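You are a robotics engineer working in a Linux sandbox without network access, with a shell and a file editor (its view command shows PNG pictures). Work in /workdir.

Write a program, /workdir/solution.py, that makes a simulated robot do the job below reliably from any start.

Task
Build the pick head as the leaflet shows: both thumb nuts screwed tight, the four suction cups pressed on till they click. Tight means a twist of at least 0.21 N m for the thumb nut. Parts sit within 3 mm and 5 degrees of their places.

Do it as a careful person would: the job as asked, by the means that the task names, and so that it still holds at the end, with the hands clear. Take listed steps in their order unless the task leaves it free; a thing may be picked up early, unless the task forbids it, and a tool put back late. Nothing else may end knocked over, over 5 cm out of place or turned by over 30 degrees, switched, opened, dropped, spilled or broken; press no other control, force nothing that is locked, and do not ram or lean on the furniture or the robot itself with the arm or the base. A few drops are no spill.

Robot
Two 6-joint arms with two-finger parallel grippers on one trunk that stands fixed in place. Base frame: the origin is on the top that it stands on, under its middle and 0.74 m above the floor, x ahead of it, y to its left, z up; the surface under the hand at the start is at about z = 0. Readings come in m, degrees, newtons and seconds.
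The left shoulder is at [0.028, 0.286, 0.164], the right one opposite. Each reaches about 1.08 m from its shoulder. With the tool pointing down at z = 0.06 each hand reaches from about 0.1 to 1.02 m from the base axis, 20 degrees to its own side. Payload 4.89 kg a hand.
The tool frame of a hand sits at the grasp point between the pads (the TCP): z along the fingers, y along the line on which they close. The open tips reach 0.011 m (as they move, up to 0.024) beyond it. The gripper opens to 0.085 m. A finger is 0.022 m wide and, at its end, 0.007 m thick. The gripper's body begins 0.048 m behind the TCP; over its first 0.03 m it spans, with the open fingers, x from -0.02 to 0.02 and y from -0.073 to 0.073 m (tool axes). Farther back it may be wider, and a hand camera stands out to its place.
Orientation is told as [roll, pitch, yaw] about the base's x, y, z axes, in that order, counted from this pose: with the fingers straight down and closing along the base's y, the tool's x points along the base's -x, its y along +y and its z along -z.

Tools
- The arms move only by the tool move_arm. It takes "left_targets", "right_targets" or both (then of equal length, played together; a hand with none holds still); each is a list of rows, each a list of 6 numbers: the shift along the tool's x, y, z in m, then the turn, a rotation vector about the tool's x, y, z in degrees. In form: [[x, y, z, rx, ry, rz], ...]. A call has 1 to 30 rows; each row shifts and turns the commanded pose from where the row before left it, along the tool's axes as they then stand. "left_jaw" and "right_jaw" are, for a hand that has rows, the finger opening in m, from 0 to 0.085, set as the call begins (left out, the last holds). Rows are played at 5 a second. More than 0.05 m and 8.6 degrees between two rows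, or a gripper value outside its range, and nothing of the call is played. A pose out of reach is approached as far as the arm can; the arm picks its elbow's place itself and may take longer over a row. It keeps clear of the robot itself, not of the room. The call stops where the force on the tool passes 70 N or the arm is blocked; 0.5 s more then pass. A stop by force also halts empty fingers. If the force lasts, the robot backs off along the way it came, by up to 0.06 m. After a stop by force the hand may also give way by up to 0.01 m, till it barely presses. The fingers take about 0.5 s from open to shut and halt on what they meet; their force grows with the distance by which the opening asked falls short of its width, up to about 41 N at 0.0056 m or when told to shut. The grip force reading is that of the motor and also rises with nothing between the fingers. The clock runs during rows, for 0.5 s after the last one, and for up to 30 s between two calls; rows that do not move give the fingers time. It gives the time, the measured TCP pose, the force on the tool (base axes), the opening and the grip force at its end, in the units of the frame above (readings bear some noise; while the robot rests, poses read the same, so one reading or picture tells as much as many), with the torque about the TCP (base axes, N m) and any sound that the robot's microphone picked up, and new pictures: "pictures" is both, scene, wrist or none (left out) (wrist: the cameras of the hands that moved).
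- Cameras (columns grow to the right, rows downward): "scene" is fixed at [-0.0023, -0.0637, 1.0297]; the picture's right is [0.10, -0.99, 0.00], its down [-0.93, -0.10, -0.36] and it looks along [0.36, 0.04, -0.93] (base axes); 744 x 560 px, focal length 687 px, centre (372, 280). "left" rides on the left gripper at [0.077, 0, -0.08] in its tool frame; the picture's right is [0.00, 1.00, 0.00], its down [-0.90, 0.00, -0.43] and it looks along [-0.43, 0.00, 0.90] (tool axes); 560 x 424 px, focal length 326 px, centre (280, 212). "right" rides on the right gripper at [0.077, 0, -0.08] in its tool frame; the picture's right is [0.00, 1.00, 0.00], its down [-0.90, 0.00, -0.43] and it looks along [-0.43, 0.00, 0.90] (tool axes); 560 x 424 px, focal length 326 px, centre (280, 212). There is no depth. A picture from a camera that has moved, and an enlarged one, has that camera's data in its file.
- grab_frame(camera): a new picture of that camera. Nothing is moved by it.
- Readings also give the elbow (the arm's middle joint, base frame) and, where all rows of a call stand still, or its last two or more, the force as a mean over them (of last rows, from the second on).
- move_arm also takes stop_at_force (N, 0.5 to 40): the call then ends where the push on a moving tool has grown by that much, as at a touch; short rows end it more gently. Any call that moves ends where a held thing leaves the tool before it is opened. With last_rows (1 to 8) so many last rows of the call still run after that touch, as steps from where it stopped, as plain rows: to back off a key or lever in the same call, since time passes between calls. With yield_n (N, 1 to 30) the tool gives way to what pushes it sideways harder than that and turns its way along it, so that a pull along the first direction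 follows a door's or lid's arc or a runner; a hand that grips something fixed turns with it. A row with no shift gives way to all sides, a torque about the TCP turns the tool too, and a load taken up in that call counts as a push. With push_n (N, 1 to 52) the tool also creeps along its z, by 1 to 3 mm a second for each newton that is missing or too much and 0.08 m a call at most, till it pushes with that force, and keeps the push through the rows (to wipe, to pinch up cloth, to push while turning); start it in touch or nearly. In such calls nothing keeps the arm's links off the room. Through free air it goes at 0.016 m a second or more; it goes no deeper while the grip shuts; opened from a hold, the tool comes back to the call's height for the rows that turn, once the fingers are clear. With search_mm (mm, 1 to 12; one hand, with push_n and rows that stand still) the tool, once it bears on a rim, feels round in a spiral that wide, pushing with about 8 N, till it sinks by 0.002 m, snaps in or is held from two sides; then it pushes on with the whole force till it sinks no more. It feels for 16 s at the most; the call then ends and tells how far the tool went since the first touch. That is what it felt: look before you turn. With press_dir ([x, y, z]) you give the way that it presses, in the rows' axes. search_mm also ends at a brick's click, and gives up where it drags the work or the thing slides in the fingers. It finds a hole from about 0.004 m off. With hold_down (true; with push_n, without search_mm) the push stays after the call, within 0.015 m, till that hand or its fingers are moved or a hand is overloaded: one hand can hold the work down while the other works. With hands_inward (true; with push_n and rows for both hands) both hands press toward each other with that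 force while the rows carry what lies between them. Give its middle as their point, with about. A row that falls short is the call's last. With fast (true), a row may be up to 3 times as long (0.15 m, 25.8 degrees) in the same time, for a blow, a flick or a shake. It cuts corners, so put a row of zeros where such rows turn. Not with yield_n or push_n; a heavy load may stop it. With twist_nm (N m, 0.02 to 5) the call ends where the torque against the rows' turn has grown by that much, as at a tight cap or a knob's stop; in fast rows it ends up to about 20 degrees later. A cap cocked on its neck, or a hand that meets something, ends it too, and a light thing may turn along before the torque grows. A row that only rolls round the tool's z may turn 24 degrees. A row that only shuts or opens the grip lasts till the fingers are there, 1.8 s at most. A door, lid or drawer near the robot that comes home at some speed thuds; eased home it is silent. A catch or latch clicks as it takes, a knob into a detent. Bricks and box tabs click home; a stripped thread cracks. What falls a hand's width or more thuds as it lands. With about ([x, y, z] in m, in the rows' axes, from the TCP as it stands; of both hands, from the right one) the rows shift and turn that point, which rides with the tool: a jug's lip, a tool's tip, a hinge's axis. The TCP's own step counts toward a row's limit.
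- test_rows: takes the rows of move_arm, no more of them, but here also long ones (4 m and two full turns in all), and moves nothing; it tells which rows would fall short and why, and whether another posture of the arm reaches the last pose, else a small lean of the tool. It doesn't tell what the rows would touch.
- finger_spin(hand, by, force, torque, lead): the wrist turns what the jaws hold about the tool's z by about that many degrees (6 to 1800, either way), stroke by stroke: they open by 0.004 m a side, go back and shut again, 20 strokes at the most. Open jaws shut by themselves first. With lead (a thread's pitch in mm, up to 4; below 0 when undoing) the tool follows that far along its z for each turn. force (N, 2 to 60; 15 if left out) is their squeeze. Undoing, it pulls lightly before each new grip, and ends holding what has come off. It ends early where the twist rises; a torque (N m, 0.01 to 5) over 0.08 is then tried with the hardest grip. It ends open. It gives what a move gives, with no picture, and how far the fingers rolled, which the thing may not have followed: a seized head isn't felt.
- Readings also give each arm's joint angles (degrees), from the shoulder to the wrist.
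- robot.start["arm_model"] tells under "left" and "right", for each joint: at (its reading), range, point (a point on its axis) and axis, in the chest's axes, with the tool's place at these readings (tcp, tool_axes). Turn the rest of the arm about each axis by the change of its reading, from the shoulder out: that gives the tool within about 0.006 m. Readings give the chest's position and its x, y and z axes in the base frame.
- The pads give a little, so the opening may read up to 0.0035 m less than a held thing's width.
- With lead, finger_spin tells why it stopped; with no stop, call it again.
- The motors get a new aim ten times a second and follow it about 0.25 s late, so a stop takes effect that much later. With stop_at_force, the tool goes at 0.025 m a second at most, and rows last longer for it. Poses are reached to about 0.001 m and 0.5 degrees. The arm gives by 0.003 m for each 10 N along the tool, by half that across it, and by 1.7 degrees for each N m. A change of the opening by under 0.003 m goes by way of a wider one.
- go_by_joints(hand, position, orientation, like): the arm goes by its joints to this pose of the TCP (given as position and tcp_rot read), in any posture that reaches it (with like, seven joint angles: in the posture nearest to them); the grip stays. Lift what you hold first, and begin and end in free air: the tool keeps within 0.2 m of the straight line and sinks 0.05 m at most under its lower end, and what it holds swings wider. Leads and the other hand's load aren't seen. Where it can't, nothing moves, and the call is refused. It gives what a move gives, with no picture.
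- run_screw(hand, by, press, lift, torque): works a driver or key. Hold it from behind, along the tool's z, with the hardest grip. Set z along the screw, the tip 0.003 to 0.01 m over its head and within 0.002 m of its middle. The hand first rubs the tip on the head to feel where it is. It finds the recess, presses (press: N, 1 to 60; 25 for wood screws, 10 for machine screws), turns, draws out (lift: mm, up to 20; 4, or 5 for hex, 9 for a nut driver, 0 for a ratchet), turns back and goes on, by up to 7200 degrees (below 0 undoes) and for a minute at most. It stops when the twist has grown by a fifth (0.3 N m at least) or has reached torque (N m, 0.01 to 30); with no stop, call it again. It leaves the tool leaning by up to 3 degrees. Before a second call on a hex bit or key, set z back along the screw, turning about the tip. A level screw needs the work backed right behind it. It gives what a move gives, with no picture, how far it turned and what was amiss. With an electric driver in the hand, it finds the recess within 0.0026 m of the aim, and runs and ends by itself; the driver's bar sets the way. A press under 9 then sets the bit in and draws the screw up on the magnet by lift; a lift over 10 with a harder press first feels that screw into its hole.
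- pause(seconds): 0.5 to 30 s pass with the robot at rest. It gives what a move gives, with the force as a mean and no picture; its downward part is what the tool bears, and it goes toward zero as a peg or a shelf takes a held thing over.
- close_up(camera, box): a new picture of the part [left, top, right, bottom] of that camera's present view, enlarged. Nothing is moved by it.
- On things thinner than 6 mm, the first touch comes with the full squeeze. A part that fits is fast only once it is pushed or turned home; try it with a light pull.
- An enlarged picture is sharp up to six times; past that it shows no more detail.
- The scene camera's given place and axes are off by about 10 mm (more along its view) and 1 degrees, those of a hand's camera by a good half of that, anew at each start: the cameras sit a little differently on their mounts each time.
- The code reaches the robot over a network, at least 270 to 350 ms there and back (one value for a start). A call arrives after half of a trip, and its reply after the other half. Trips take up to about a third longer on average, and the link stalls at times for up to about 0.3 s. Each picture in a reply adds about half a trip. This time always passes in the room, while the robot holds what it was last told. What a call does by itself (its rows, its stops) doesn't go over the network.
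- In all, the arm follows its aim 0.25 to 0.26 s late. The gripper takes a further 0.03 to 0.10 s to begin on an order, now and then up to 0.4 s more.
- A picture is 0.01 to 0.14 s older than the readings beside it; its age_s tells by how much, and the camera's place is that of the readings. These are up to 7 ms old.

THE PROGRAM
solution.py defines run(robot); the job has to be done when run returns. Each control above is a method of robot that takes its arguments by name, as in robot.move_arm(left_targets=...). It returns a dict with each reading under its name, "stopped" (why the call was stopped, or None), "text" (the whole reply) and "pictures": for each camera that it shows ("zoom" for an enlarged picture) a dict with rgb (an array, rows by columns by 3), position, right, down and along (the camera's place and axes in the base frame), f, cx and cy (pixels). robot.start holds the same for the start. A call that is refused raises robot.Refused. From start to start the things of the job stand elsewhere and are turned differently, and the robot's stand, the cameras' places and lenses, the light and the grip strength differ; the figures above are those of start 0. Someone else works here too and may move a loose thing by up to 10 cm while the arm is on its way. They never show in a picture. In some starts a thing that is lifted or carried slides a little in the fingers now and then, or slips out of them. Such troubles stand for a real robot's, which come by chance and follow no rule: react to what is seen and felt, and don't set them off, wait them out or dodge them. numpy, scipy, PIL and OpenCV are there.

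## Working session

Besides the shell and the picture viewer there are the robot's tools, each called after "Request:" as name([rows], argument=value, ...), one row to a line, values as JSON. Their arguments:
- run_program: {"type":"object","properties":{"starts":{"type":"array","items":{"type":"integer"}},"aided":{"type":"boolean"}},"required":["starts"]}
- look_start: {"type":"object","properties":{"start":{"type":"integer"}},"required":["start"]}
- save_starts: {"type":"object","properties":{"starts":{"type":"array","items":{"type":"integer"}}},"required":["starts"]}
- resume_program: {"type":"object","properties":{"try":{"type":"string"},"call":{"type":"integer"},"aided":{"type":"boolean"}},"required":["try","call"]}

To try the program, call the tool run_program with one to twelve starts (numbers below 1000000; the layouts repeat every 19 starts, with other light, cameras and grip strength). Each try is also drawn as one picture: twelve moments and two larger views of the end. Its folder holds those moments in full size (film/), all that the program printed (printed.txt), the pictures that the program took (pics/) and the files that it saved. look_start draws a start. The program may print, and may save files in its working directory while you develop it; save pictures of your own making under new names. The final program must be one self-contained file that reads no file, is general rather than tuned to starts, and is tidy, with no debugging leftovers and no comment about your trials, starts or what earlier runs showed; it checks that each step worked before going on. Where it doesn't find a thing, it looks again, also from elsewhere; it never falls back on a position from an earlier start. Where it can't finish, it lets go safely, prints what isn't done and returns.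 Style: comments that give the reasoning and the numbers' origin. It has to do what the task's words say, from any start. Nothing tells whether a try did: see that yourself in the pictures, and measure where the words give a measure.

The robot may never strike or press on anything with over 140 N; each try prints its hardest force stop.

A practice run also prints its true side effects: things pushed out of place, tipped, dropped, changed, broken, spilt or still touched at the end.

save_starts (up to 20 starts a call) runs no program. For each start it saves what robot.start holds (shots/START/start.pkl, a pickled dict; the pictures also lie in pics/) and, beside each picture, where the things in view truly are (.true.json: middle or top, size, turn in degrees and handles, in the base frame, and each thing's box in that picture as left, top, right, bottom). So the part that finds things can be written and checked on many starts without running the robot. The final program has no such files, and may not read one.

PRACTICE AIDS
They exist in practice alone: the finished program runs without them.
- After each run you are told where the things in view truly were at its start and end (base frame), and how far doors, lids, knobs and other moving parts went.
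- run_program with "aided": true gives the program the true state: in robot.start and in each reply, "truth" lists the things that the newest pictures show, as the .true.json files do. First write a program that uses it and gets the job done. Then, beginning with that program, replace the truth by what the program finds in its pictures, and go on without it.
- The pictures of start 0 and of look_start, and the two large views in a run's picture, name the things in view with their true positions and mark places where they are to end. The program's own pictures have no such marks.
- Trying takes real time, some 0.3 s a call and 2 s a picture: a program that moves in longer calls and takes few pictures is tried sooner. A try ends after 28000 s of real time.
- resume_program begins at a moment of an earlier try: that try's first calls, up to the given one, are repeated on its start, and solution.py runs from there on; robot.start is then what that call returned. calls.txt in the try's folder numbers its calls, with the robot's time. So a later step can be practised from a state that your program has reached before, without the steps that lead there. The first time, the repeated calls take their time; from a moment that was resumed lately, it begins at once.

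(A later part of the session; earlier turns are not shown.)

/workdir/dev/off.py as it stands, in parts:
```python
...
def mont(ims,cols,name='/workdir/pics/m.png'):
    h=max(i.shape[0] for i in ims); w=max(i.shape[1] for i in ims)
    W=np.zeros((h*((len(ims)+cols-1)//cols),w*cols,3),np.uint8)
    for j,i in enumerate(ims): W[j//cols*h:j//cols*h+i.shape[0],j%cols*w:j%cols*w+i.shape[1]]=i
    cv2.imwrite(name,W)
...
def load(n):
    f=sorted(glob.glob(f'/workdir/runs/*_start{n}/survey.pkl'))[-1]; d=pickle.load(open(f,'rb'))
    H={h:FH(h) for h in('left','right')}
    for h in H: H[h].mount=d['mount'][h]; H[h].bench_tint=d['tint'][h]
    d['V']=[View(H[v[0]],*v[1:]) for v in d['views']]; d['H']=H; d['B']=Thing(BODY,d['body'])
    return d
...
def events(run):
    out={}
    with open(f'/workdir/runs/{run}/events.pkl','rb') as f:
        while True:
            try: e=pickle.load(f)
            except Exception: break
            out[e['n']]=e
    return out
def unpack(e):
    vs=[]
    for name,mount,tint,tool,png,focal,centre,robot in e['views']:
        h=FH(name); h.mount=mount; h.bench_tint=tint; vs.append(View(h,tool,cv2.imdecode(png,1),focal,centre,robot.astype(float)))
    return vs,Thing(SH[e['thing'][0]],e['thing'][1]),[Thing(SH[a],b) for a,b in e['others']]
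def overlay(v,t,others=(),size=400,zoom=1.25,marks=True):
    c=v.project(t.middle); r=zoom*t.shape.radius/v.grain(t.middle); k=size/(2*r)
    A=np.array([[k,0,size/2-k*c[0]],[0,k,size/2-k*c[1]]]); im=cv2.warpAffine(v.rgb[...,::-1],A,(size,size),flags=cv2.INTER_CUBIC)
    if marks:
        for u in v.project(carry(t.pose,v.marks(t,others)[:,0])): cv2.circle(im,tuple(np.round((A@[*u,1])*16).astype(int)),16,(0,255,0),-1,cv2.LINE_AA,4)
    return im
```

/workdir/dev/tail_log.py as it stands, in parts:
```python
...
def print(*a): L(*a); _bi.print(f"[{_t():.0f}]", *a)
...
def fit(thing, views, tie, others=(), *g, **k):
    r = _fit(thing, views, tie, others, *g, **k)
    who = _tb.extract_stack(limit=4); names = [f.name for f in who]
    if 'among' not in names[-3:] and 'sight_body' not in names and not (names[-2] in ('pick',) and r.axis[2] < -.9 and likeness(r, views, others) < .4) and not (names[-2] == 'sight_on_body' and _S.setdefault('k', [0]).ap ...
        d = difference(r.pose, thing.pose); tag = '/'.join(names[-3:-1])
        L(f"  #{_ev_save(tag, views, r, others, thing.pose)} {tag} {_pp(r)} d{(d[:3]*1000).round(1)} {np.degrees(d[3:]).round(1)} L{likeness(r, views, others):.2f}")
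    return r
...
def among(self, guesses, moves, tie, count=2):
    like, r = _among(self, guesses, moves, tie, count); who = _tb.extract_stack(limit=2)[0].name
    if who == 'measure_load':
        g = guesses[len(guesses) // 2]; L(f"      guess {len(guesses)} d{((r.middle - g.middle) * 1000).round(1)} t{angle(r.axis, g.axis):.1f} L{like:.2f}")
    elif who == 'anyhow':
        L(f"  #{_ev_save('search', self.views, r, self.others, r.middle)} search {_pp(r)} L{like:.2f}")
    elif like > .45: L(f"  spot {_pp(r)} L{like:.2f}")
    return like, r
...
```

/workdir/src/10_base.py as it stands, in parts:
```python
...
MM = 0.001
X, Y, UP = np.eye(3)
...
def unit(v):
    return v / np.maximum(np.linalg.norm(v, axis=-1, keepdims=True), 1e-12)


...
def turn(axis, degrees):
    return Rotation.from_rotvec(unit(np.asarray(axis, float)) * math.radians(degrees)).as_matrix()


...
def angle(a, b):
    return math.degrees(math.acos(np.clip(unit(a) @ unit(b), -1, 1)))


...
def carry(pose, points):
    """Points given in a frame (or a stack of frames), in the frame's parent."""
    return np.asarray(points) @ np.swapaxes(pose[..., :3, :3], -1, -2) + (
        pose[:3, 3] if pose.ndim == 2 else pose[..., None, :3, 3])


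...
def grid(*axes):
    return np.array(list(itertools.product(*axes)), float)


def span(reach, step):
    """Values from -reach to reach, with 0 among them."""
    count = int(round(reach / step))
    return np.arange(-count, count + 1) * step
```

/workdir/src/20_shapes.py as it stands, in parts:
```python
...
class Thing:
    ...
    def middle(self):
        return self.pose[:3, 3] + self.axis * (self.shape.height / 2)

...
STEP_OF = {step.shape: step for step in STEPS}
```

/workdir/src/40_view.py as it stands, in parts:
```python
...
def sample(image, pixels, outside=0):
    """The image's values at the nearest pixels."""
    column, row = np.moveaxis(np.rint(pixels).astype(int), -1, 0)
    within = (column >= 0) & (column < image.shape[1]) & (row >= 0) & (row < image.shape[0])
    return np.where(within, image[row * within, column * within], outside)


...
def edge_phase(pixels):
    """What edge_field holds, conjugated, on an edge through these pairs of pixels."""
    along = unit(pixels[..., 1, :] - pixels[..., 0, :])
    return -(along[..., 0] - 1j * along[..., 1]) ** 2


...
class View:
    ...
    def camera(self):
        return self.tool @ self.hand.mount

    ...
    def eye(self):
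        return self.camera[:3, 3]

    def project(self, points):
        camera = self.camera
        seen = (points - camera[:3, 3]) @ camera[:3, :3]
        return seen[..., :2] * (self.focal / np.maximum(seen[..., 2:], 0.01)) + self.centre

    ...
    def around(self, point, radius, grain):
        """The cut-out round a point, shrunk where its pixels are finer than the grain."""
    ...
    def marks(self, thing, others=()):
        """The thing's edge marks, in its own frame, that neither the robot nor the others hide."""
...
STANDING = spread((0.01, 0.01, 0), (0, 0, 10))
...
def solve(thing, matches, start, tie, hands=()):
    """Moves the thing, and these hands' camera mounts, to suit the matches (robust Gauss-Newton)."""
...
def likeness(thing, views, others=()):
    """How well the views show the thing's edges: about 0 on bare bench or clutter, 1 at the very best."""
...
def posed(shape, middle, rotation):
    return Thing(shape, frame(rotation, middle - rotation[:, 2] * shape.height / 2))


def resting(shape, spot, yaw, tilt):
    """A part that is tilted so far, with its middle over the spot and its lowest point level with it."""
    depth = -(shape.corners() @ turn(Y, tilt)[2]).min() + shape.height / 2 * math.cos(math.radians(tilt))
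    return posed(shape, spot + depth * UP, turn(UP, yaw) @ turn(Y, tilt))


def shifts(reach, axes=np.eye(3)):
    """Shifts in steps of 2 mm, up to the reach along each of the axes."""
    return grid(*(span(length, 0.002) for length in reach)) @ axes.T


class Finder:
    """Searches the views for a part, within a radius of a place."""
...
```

View /workdir/pics/m.png

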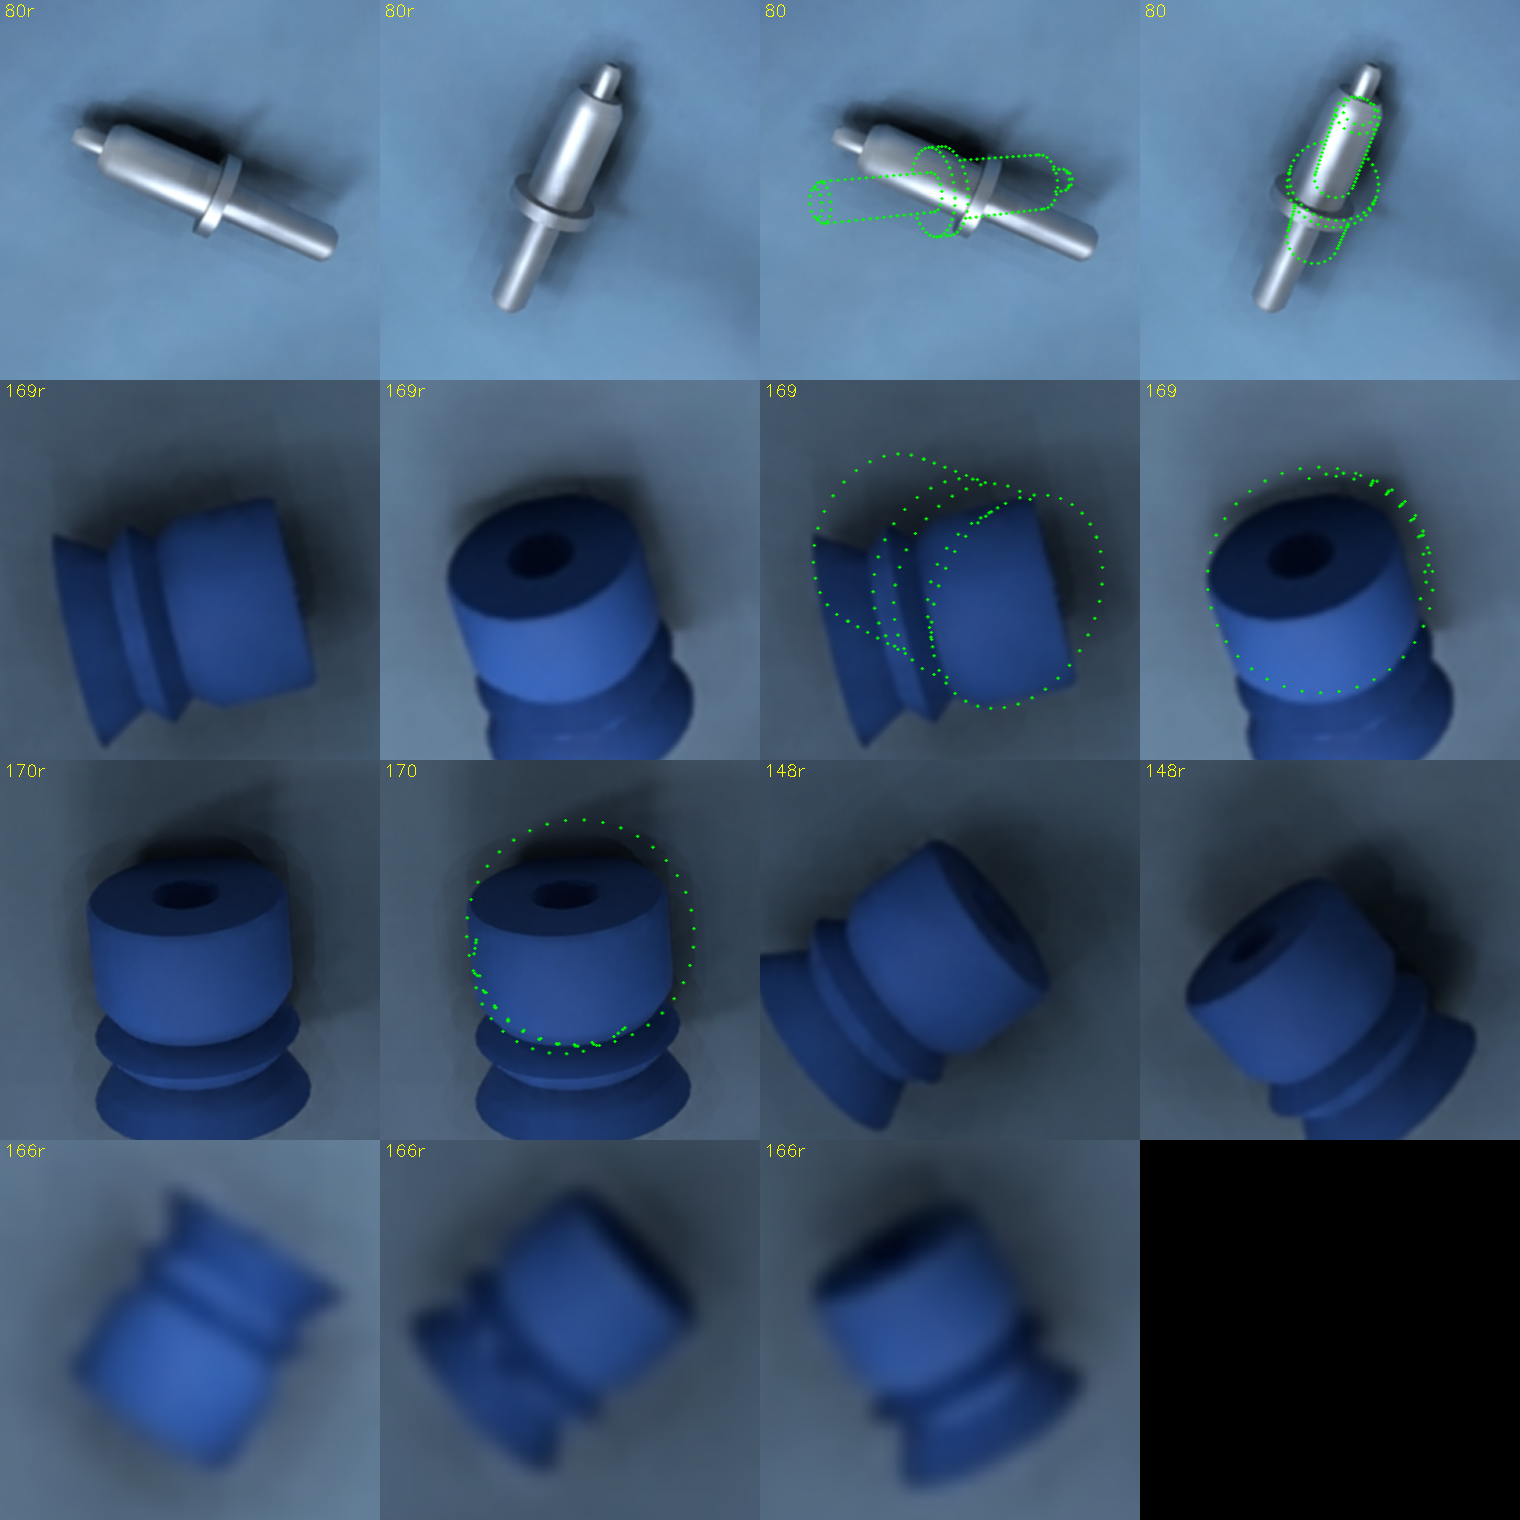

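```bash
cd /workdir/dev && ls ../runs/016_start23/pics | sed -n 8,20p; cat > t30.py <<'E'
from off import *
import os
ims=[]; cases=[]
for run in sorted(os.listdir('/workdir/runs')):
    if not os.path.exists(f'/workdir/runs/{run}/events.pkl'): continue
    E=events(run); seen=[]
    for n,e in E.items():
        if e['tag']!='search': continue
        vs,t,o=unpack(e)
        if len(vs)<2 or any(abs(vs[0].tool-s).max()<1e-9 for s in seen): continue
        seen.append(vs[0].tool); cases.append((run,n,e))
        for v in vs:
            im=cv2.resize(v.rgb[...,::-1],(132,100),interpolation=cv2.INTER_AREA); ims.append(im)
        cv2.putText(ims[-2],f'{len(cases)-1} {t.shape.name.split()[-1]}',(2,11),0,.4,(0,255,255),1)
print(len(cases),[(r[:3]+r[9:],n) for r,n,e in cases])
pickle.dump(cases,open('cases.pkl','wb')); mont(ims,12)
E
OMP_NUM_THREADS=1 python3 t30.py
```

```text
008_left.png
010_left.json
010_left.png
013_left.json
013_left.png
017_right.json
017_right.png
020_right.json
020_right.png
022_right.json
022_right.png
025_right.json
025_right.png
84 [('01110', 4), ('01110', 28), ('01110', 45), ('0121', 5), ('0121', 6), ('0121', 7), ('0121', 8), ('0121', 9), ('01210', 5), ('01210', 6), ('01210', 7), ('01210', 8), ('01210', 9), ('01310', 5), ('01310', 6), ('01310', 20), ('01310', 25), ('01310', 30), ('01310', 35), ('01310', 40), ('01310', 45), ('01310', 50), ('01310', 55), ('01310', 60), ('01310', 65), ('01310', 70), ('01310', 75), ('0150', 46), ('0150', 47), ('0150', 50), ('0150', 51), ('0150', 54), ('0150', 55), ('0150', 56), ('0150', 59), ('0150', 60), ('0150', 61), ('0150', 64), ('0150', 65), ('0150', 66), ('01510', 5), ('01510', 6), ('01510', 27), ('01623', 5), ('01623', 10), ('01623', 18), ('01623', 27), ('01623', 31), ('01623', 44), ('01623', 50), ('01623',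 61), ('01623', 79), ('01623', 89), ('01623', 93), ('01623', 127), ('01623', 148), ('01623', 155), ('01623', 156), ('01623', 157), ('01623', 158), ('01623', 159), ('01623', 169), ('01626', 5), ('01626', 6), ('01626', 8), ('01626', 9), ('01626', 17), ('01626', 28), ('01626', 39), ('01626', 40), ('01626', 44), ('01626', 54), ('01626', 63), ('01626', 80), ('01626', 81), ('01626', 82), ('01626', 83), ('01626', 84), ('01626', 85), ('01626', 86), ('01626', 87), ('01626', 88), ('01626', 89), ('01626', 90)]
```

View /workdir/pics/m.png

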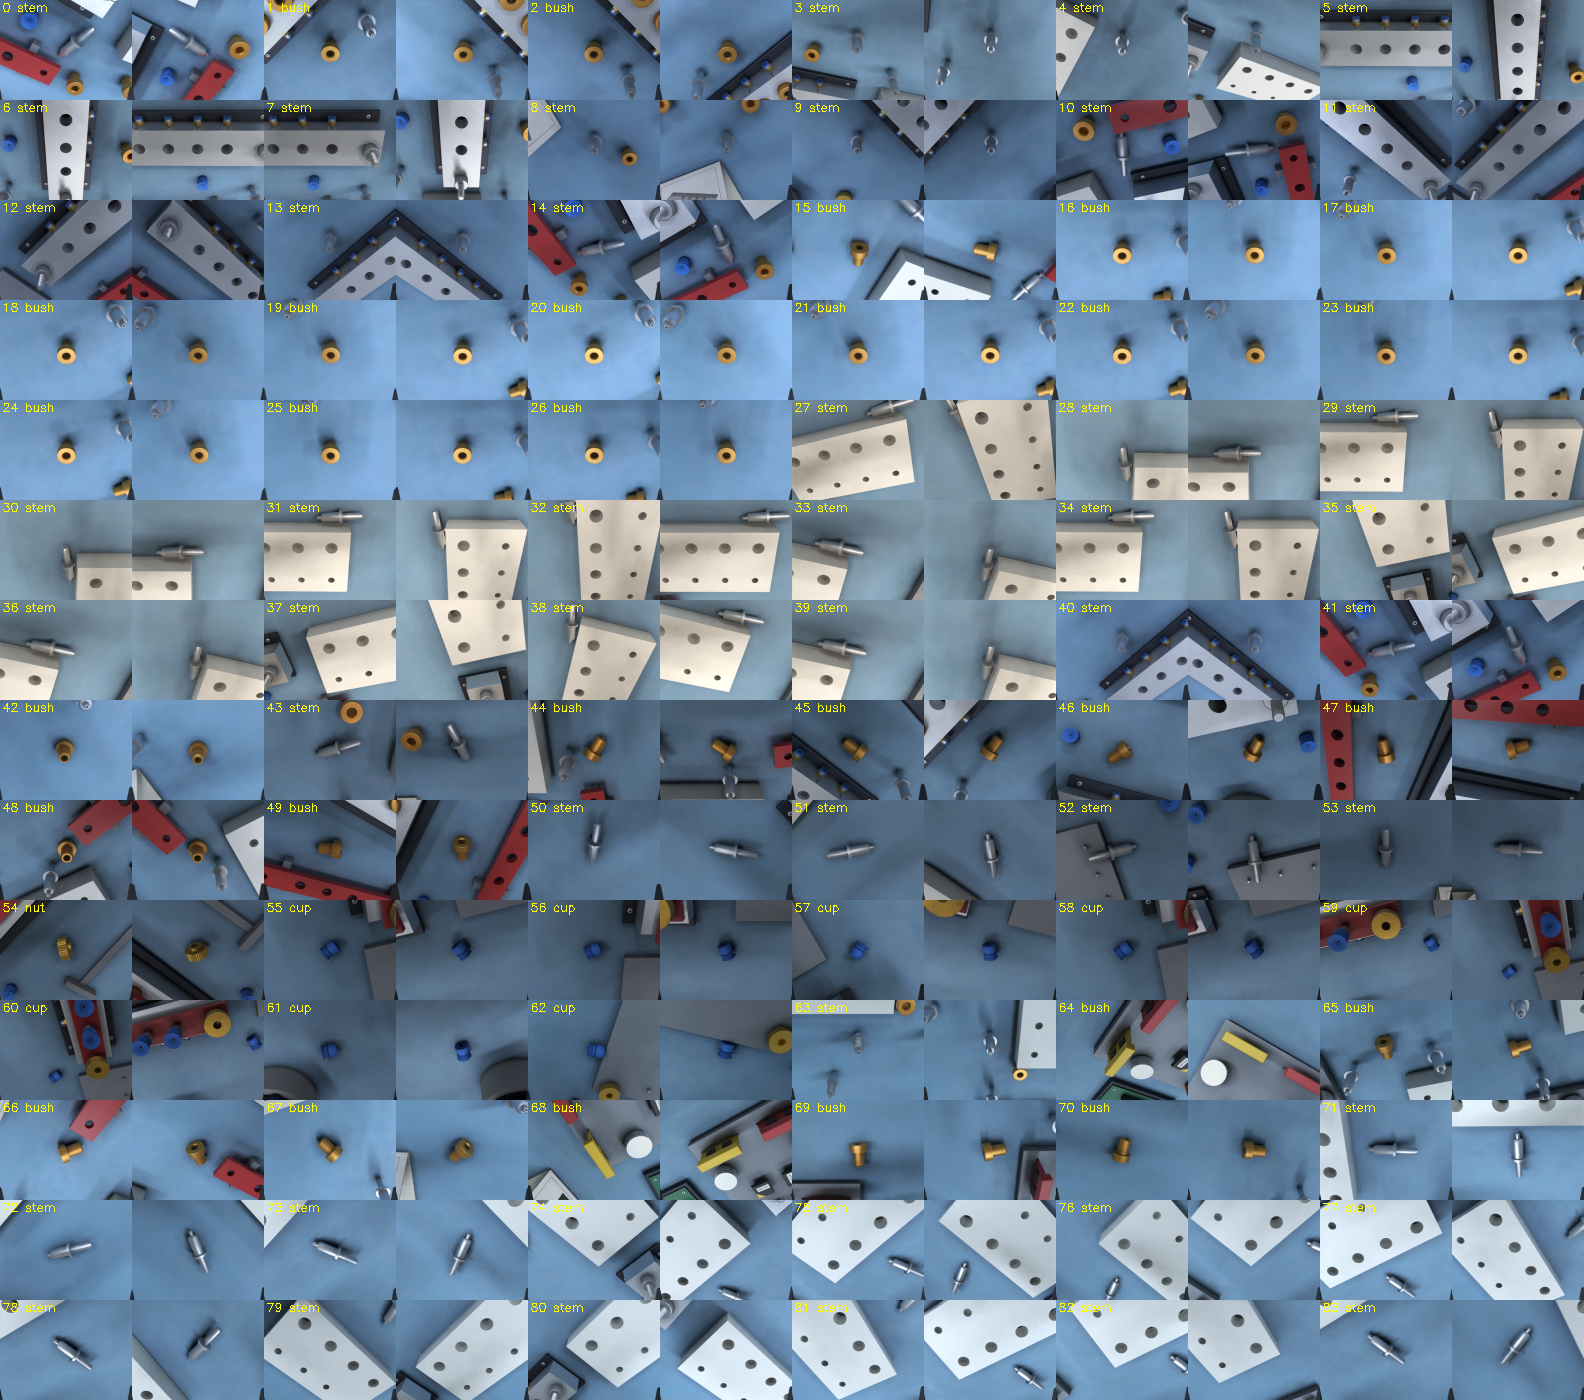

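```bash
cd /workdir/dev && cat > t31.py <<'E'
from off import *
cases=pickle.load(open('cases.pkl','rb')); skip=set(range(17,27))
res={}; ims=[]; t0=time.time()
for i,(run,n,e) in enumerate(cases):
    if i in skip: continue
    vs,t,oth=unpack(e); shape=t.shape
    # the point both zooms aim at
    A=np.zeros((3,3)); b=np.zeros(3)
    for v in vs:
        d=unit(v.camera[:3,:3]@np.r_[(np.array(v.rgb.shape[1::-1])/2-v.centre)/v.focal,1]); M=np.eye(3)-np.outer(d,d); A+=M; b+=M@v.eye
    place=np.linalg.solve(A,b)
    F=Finder(vs,place,.07,oth)
    g=[resting(shape,np.r_[place[:2],0],yaw,tilt) for tilt,yaws in((0,[0]),(180,[0]),(STEP_OF[shape].lie,range(0,360,8))) for yaw in yaws]
    l,r=F.among(g,shifts((.03,.03,0)),STANDING,6)
    l0=likeness(t,vs,oth); res[i]=(place,r.pose,l,l0)
    print(i,shape.name[-4:],f'old {l0:.2f} t{angle(t.axis,UP):.0f} z{t.middle[2]*1000:.0f} new {l:.2f} t{angle(r.axis,UP):.0f} d{math.dist(r.middle,t.middle)*1000:.0f}',end=' | ')
    for v in vs:
        im=overlay(v,r,oth,132,1.1); ims.append(im)
    cv2.putText(ims[-2],f'{i} {l:.2f}',(2,11),0,.4,(0,255,255),1)
pickle.dump(res,open('res0.pkl','wb')); mont(ims,12); print(time.time()-t0)
E
OMP_NUM_THREADS=1 timeout 550 python3 t31.py
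```

```text
0 stem old 0.59 t98 z8 new 0.58 t98 d0 | 1 bush old 0.90 t0 z13 new 0.90 t0 d1 | 2 bush old 0.87 t0 z13 new 0.86 t0 d0 | 3 stem old 0.41 t7 z30 new 0.69 t0 d1 | 4 stem old 0.22 t159 z65 new 0.68 t0 d45 | 5 stem old 0.31 t25 z36 new 0.07 t98 d34 | 6 stem old 0.33 t23 z35 new 0.04 t98 d32 | 7 stem old 0.31 t31 z38 new 0.02 t98 d36 | 8 stem old 0.24 t19 z50 new 0.63 t0 d24 | 9 stem old 0.47 t7 z30 new 0.69 t0 d1 | 10 stem old 0.23 t174 z37 new 0.65 t98 d41 | 11 stem old 0.35 t154 z29 new 0.32 t98 d36 | 12 stem old 0.17 t28 z51 new 0.23 t98 d48 | 13 stem old 0.66 t0 z30 new 0.65 t0 d0 | 14 stem old 0.66 t98 z8 new 0.58 t98 d1 | 15 bush old 0.82 t77 z9 new 0.81 t78 d1 | 16 bush old 0.93 t0 z14 new 0.93 t0 d0 | 27 stem old 0.37 t153 z26 new 0.10 t98 d44 | 28 stem old 0.62 t98 z9 new 0.59 t98 d0 | 29 stem old 0.28 t143 z29 new 0.54 t98 d27 | 30 stem old 0.61 t98 z9 new 0.61 t98 d0 | 31 stem old 0.34 t152 z25 new 0.24 t98 d40 | 32 stem old 0.30 t151 z25 new 0.15 t98 d43 | 33 stem old 0.57 t98 z9 new 0.52 t98 d0 | 34 stem old 0.27 t151 z24 new 0.44 t98 d38 | 35 stem old 0.36 t151 z25 new 0.13 t98 d24 | 36 stem old 0.58 t98 z9 new 0.57 t98 d0 | 37 stem old 0.38 t150 z27 new 0.15 t98 d37 | 38 stem old 0.34 t151 z25 new 0.18 t98 d37 | 39 stem old 0.60 t98 z9 new 0.60 t98 d0 | 40 stem old 0.64 t0 z29 new 0.64 t0 d0 | 41 stem old 0.65 t98 z9 new 0.65 t98 d0 | 42 bush old 0.91 t180 z13 new 0.90 t180 d1 | 43 stem old 0.61 t98 z9 new 0.60 t98 d0 | 44 bush old 0.72 t77 z9 new 0.72 t78 d1 | 45 bush old 0.69 t77 z9 new 0.67 t78 d0 | 46 bush old 0.79 t77 z10 new 0.79 t78 d0 | 47 bush old 0.78 t77 z9 new 0.78 t78 d0 | 48 bush old 0.90 t180 z14 new 0.89 t180 d0 | 49 bush old 0.82 t77 z9 new 0.82 t78 d0 | 50 stem old 0.54 t100 z9 new 0.57 t98 d0 | 51 stem old 0.61 t98 z9 new 0.61 t98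 d0 | 52 stem old 0.58 t108 z12 new 0.23 t98 d3 | 53 stem old 0.59 t98 z10 new 0.54 t98 d1 | 54  nut old 0.37 t40 z13 new 0.59 t90 d1 | 55  cup old 0.48 t37 z3 new 0.73 t86 d6 | 56  cup old 0.45 t22 z1 new 0.72 t86 d9 | 57  cup old 0.49 t5 z-5 new 0.62 t86 d13 | 58  cup old 0.48 t37 z3 new 0.74 t86 d6 | 59  cup old 0.32 t86 z1 new 0.35 t86 d43 | 60  cup old 0.73 t1 z81 new 0.15 t86 d87 | 61  cup old 0.58 t40 z1 new 0.70 t86 d8 | 62  cup old 0.55 t148 z4 new 0.70 t86 d7 | 63 stem old 0.67 t0 z30 new 0.67 t0 d0 | 64 bush old 0.35 t91 z-0 new 0.24 t78 d29 | 65 bush old 0.82 t77 z10 new 0.79 t78 d1 | 66 bush old 0.82 t77 z9 new 0.82 t78 d0 | 67 bush old 0.78 t78 z9 new 0.78 t78 d0 | 68 bush old 0.28 t72 z1 new 0.22 t78 d19 | 69 bush old 0.80 t77 z9 new 0.79 t78 d0 | 70 bush old 0.82 t77 z9 new 0.81 t78 d0 | 71 stem old 0.61 t98 z9 new 0.60 t98 d0 | 72 stem old 0.58 t100 z9 new 0.57 t98 d0 | 73 stem old 0.31 t118 z14 new 0.35 t98 d6 | 74 stem old 0.33 t149 z26 new 0.11 t98 d30 | 75 stem old 0.33 t155 z23 new 0.42 t98 d39 | 76 stem old 0.33 t149 z26 new 0.44 t98 d30 | 77 stem old 0.33 t151 z24 new 0.11 t180 d5 | 78 stem old 0.31 t139 z16 new 0.58 t98 d17 | 79 stem old 0.33 t151 z26 new 0.46 t98 d18 | 80 stem old 0.33 t152 z27 new 0.16 t98 d39 | 81 stem old 0.36 t149 z27 new 0.09 t98 d33 | 82 stem old 0.34 t148 z27 new 0.14 t98 d32 | 83 stem old 0.33 t103 z9 new 0.56 t98 d6 | 45.14948272705078
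```

View /workdir/pics/m.png

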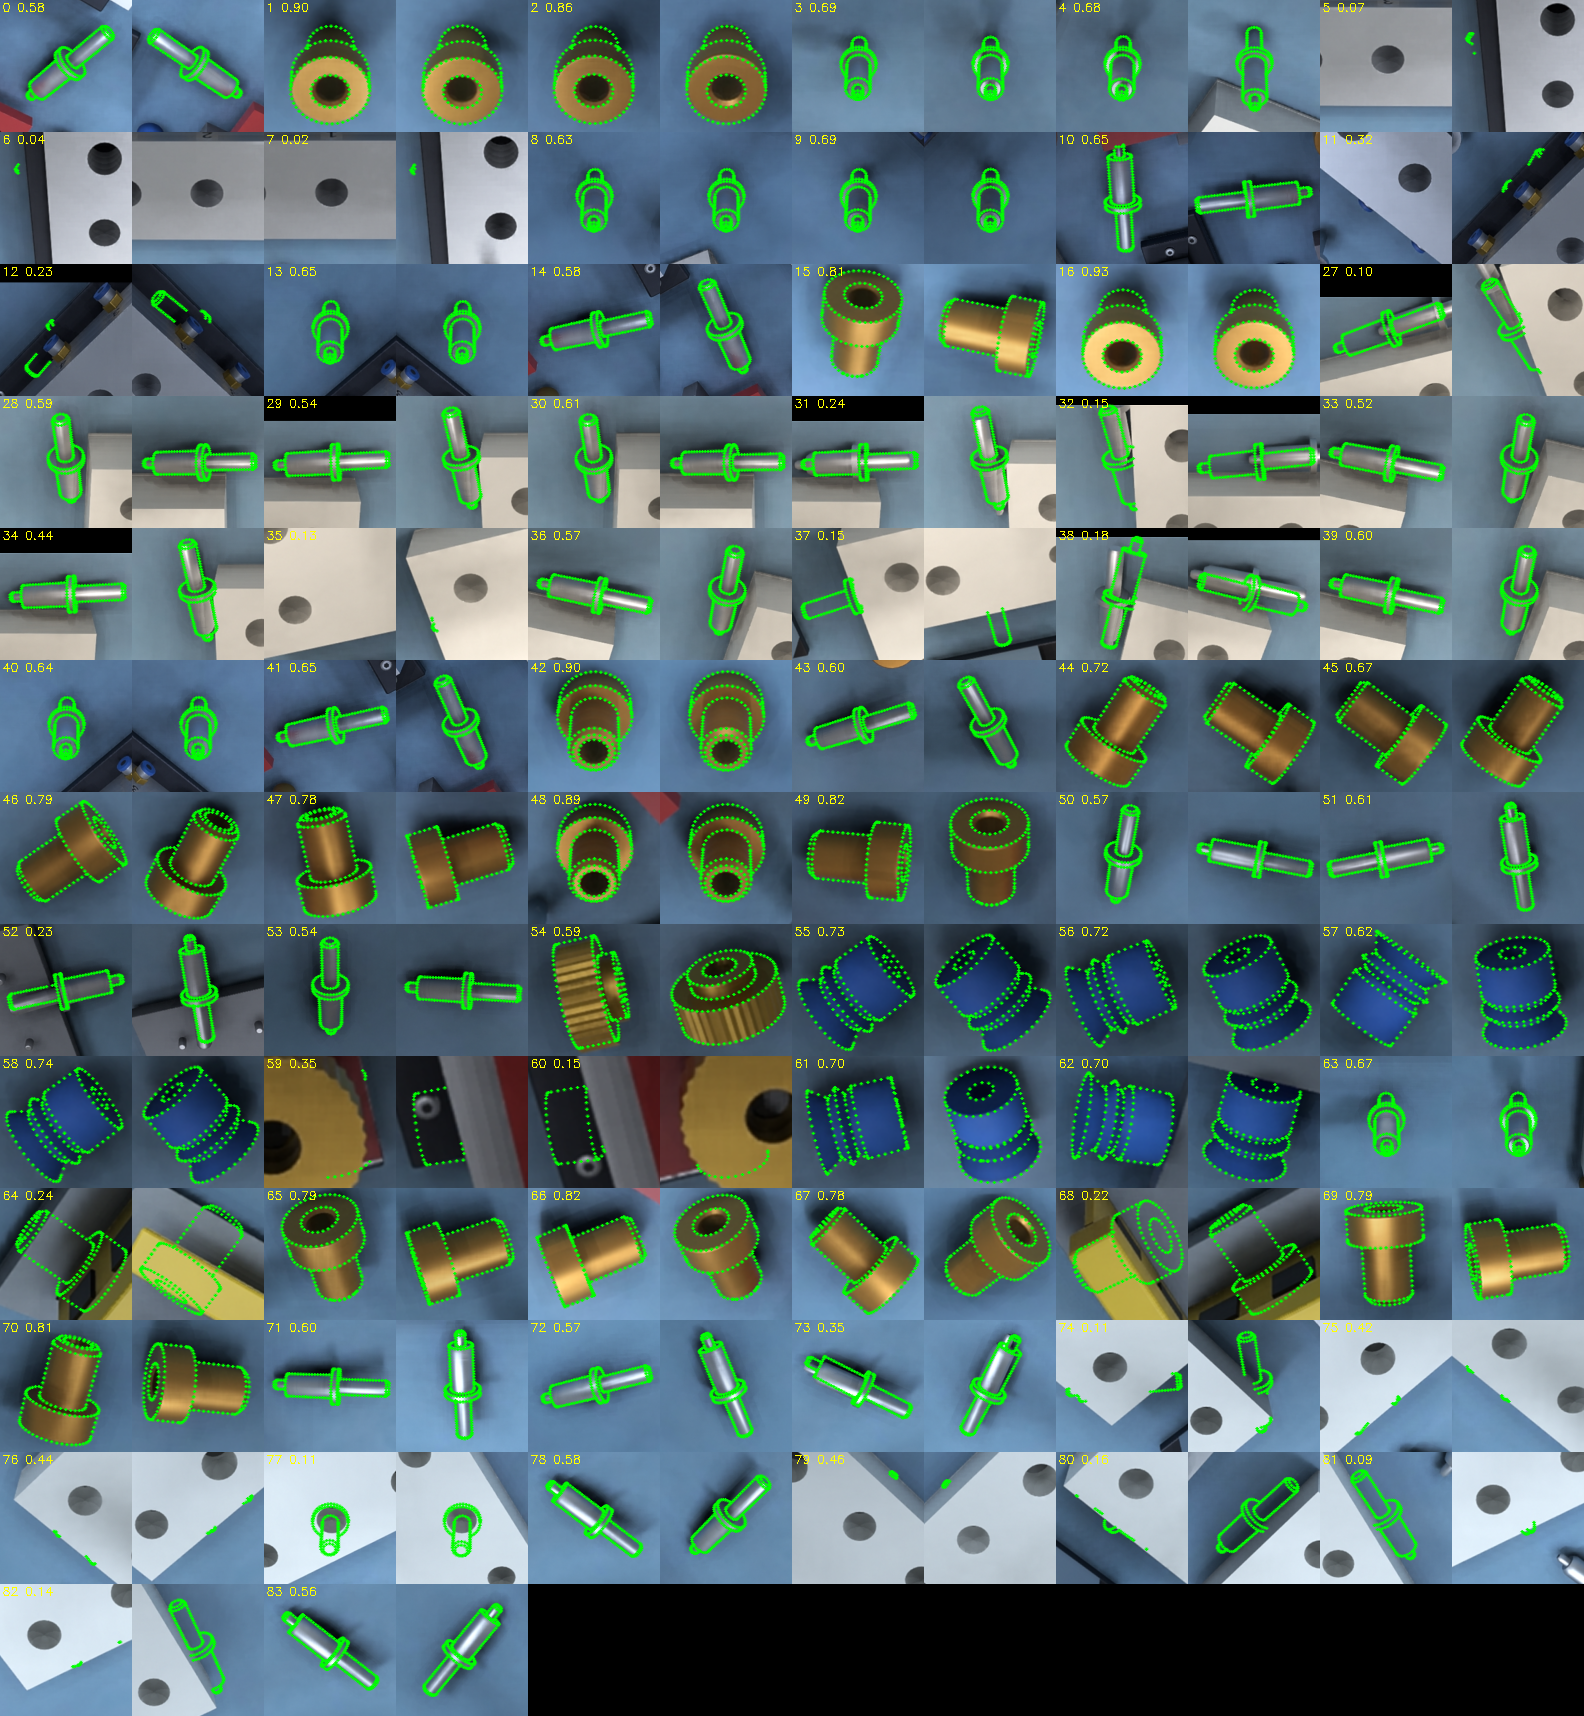

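```bash
cd /workdir/dev && cat > t32.py <<'E'
from off import *
import S
cases=pickle.load(open('cases.pkl','rb')); res=pickle.load(open('res0.pkl','rb'))
lab={}
for i,(place,pose,l,l0) in res.items():
    vs,t,oth=unpack(cases[i][2])
    if i in(52,60): pose=t.pose; l=1
    if i in(73,31,34):
        r=Thing(t.shape,pose); best=(0,None)
        for dx,dy,dw in grid(span(.003,.001),span(.003,.001),(-3,0,3)):
            g=posed(r.shape,r.middle+[dx,dy,0],turn(UP,dw)@pose[:3,:3]); best=max(best,(likeness(g,vs,oth),g),key=first)
        g=fit(best[1],vs,STANDING,oth,(.5,.25,.25)); l=likeness(g,vs,oth); print(i,best[0],l,(g.middle-r.middle)*1000); pose=g.pose
    lab[i]=(place,pose if l>.5 else None)
pickle.dump(lab,open('lab.pkl','wb')); print([i for i in lab if lab[i][1] is None])
E
OMP_NUM_THREADS=1 timeout 550 python3 t32.py
cat > t33.py <<'E'
from off import *
import S
cases=pickle.load(open('cases.pkl','rb')); lab=pickle.load(open('lab.pkl','rb'))
def tensor(im):
    dx,dy=(cv2.Sobel(im,-1,*o,scale=1/8) for o in((1,0),(0,1))); xx,yy,xy=((a*b).sum(-1) for a,b in((dx,dx),(dy,dy),(dx,dy)))
    return xx-yy+2j*xy,xx+yy
def base(rgb): T,E=tensor(rgb.astype('f')); return T/(E+8)
def hp(s,k):
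    def f(rgb):
        im=rgb.astype('f'); T,E=tensor(im-cv2.GaussianBlur(im,(0,0),s)); return T/(E+k)
    return f
def dn(s,c):
    def f(rgb): T,E=tensor(rgb.astype('f')); return T/(E+c*cv2.GaussianBlur(E,(0,0),s)+8)*(1+c/2.5)
    return f
def chroma(w,k,g=1):
    def f(rgb):
        l=np.log(rgb.astype('f')+12); im=np.dstack([g*l[...,1],w*(l[...,2]-l[...,0]),w*(l[...,1]-l[...,2])])*100; T,E=tensor(im); return T/(E+k)
    return f
def sat(k):
    def f(rgb): T,E=tensor(rgb.astype('f')); return T/(E+k)
    return f
V=dict(base=base,s40=sat(40),hp3=hp(3,4),hp2=hp(2,2),dn=dn(3,1),ch=chroma(2,8),ch2=chroma(3,20,.3),ch0=chroma(3,10,0))
out={k:{} for k in V}
for i,(place,pose) in lab.items():
    if pose is None: continue
    vs,t,oth=unpack(cases[i][2]); t=Thing(t.shape,pose); key=t.shape.name[-4:]+('L' if 20<angle(t.axis,UP)<160 else 'U')
    cuts=[v.around(t.middle,1.3*t.shape.radius+.01,.35*MM) for v in vs]; mk=[carry(t.pose,c.marks(t,oth)) for c in cuts]
    mv=grid(span(.006,.0005),span(.006,.0005),[0]); d=np.linalg.norm(mv,axis=1)
    for k,f in V.items():
        tot=0
        for c,m in zip(cuts,mk):
            if not len(m): continue
            px=c.project(m); tot=tot+(sample(f(c.rgb),c.project(m[None,:,0]+mv[:,None]))*edge_phase(px)).real.sum(1)
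        tot=tot/sum(map(len,mk)); out[k].setdefault(key,[]).append((tot[d<.0008].max(),tot[d>.0015].max()))
for k in V: print(f'{k:5}',*(f"{s}: {np.min(np.array(a)[:,0]):.2f}/{np.mean(np.array(a)[:,0]):.2f} r{np.mean(np.array(a)[:,1]/np.array(a)[:,0]):.2f}/{np.max(np.array(a)[:,1]/np.array(a)[:,0]):.2f} " for s,a in sorted(out[k].items())))
E
OMP_NUM_THREADS=1 timeout 550 python3 t33.py
```

```text
31 0.33098482328545276 0.5513924798280702 [-0.141  -3.7238  0.    ]
34 0.4817632838955828 0.47203859444302176 [-0.8775  0.0051 -0.    ]
73 0.48391822161105685 0.5891922489869139 [-0.6499  1.3978  0.    ]
[5, 6, 7, 11, 12, 27, 32, 34, 35, 37, 38, 59, 64, 68, 74, 75, 76, 77, 79, 80, 81, 82]
base   cupL: 0.61/0.69 r0.50/0.58   cupU: 0.74/0.74 r0.57/0.57   nutL: 0.60/0.60 r0.79/0.79  bushL: 0.66/0.78 r0.60/0.68  bushU: 0.86/0.90 r0.59/0.65  stemL: 0.51/0.58 r0.58/0.68  stemU: 0.62/0.66 r0.45/0.47 
s40    cupL: 0.53/0.59 r0.45/0.54   cupU: 0.67/0.67 r0.47/0.47   nutL: 0.49/0.49 r0.77/0.77  bushL: 0.59/0.70 r0.54/0.61  bushU: 0.78/0.84 r0.49/0.56  stemL: 0.43/0.50 r0.56/0.69  stemU: 0.47/0.55 r0.41/0.47 
hp3    cupL: 0.63/0.69 r0.59/0.66   cupU: 0.75/0.75 r0.75/0.75   nutL: 0.52/0.52 r0.88/0.88  bushL: 0.68/0.77 r0.65/0.71  bushU: 0.80/0.88 r0.77/0.82  stemL: 0.49/0.59 r0.61/0.76  stemU: 0.59/0.67 r0.53/0.59 
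hp2    cupL: 0.63/0.69 r0.62/0.68   cupU: 0.74/0.74 r0.77/0.77   nutL: 0.52/0.52 r0.89/0.89  bushL: 0.69/0.78 r0.66/0.71  bushU: 0.78/0.87 r0.78/0.86  stemL: 0.50/0.60 r0.59/0.71  stemU: 0.60/0.67 r0.52/0.58 
dn     cupL: 0.59/0.67 r0.43/0.53   cupU: 0.75/0.75 r0.38/0.38   nutL: 0.52/0.52 r0.69/0.69  bushL: 0.64/0.73 r0.48/0.55  bushU: 0.80/0.85 r0.38/0.45  stemL: 0.46/0.53 r0.54/0.68  stemU: 0.55/0.58 r0.41/0.46 
ch     cupL: 0.61/0.70 r0.52/0.60   cupU: 0.80/0.80 r0.67/0.67   nutL: 0.68/0.68 r0.82/0.82  bushL: 0.65/0.78 r0.66/0.71  bushU: 0.88/0.91 r0.66/0.72  stemL: 0.53/0.60 r0.54/0.62  stemU: 0.69/0.71 r0.46/0.53 
ch2    cupL: 0.56/0.63 r0.49/0.57   cupU: 0.77/0.77 r0.67/0.67   nutL: 0.64/0.64 r0.80/0.80  bushL: 0.62/0.75 r0.64/0.66  bushU: 0.84/0.86 r0.66/0.69  stemL: 0.39/0.48 r0.54/0.62  stemU: 0.59/0.64 r0.45/0.53 
ch0    cupL: 0.56/0.63 r0.50/0.57   cupU: 0.78/0.78 r0.69/0.69   nutL: 0.64/0.64 r0.81/0.81  bushL: 0.62/0.74 r0.64/0.68  bushU: 0.83/0.85 r0.69/0.71  stemL: 0.35/0.46 r0.56/0.67  stemU: 0.60/0.65 r0.47/0.55 
```

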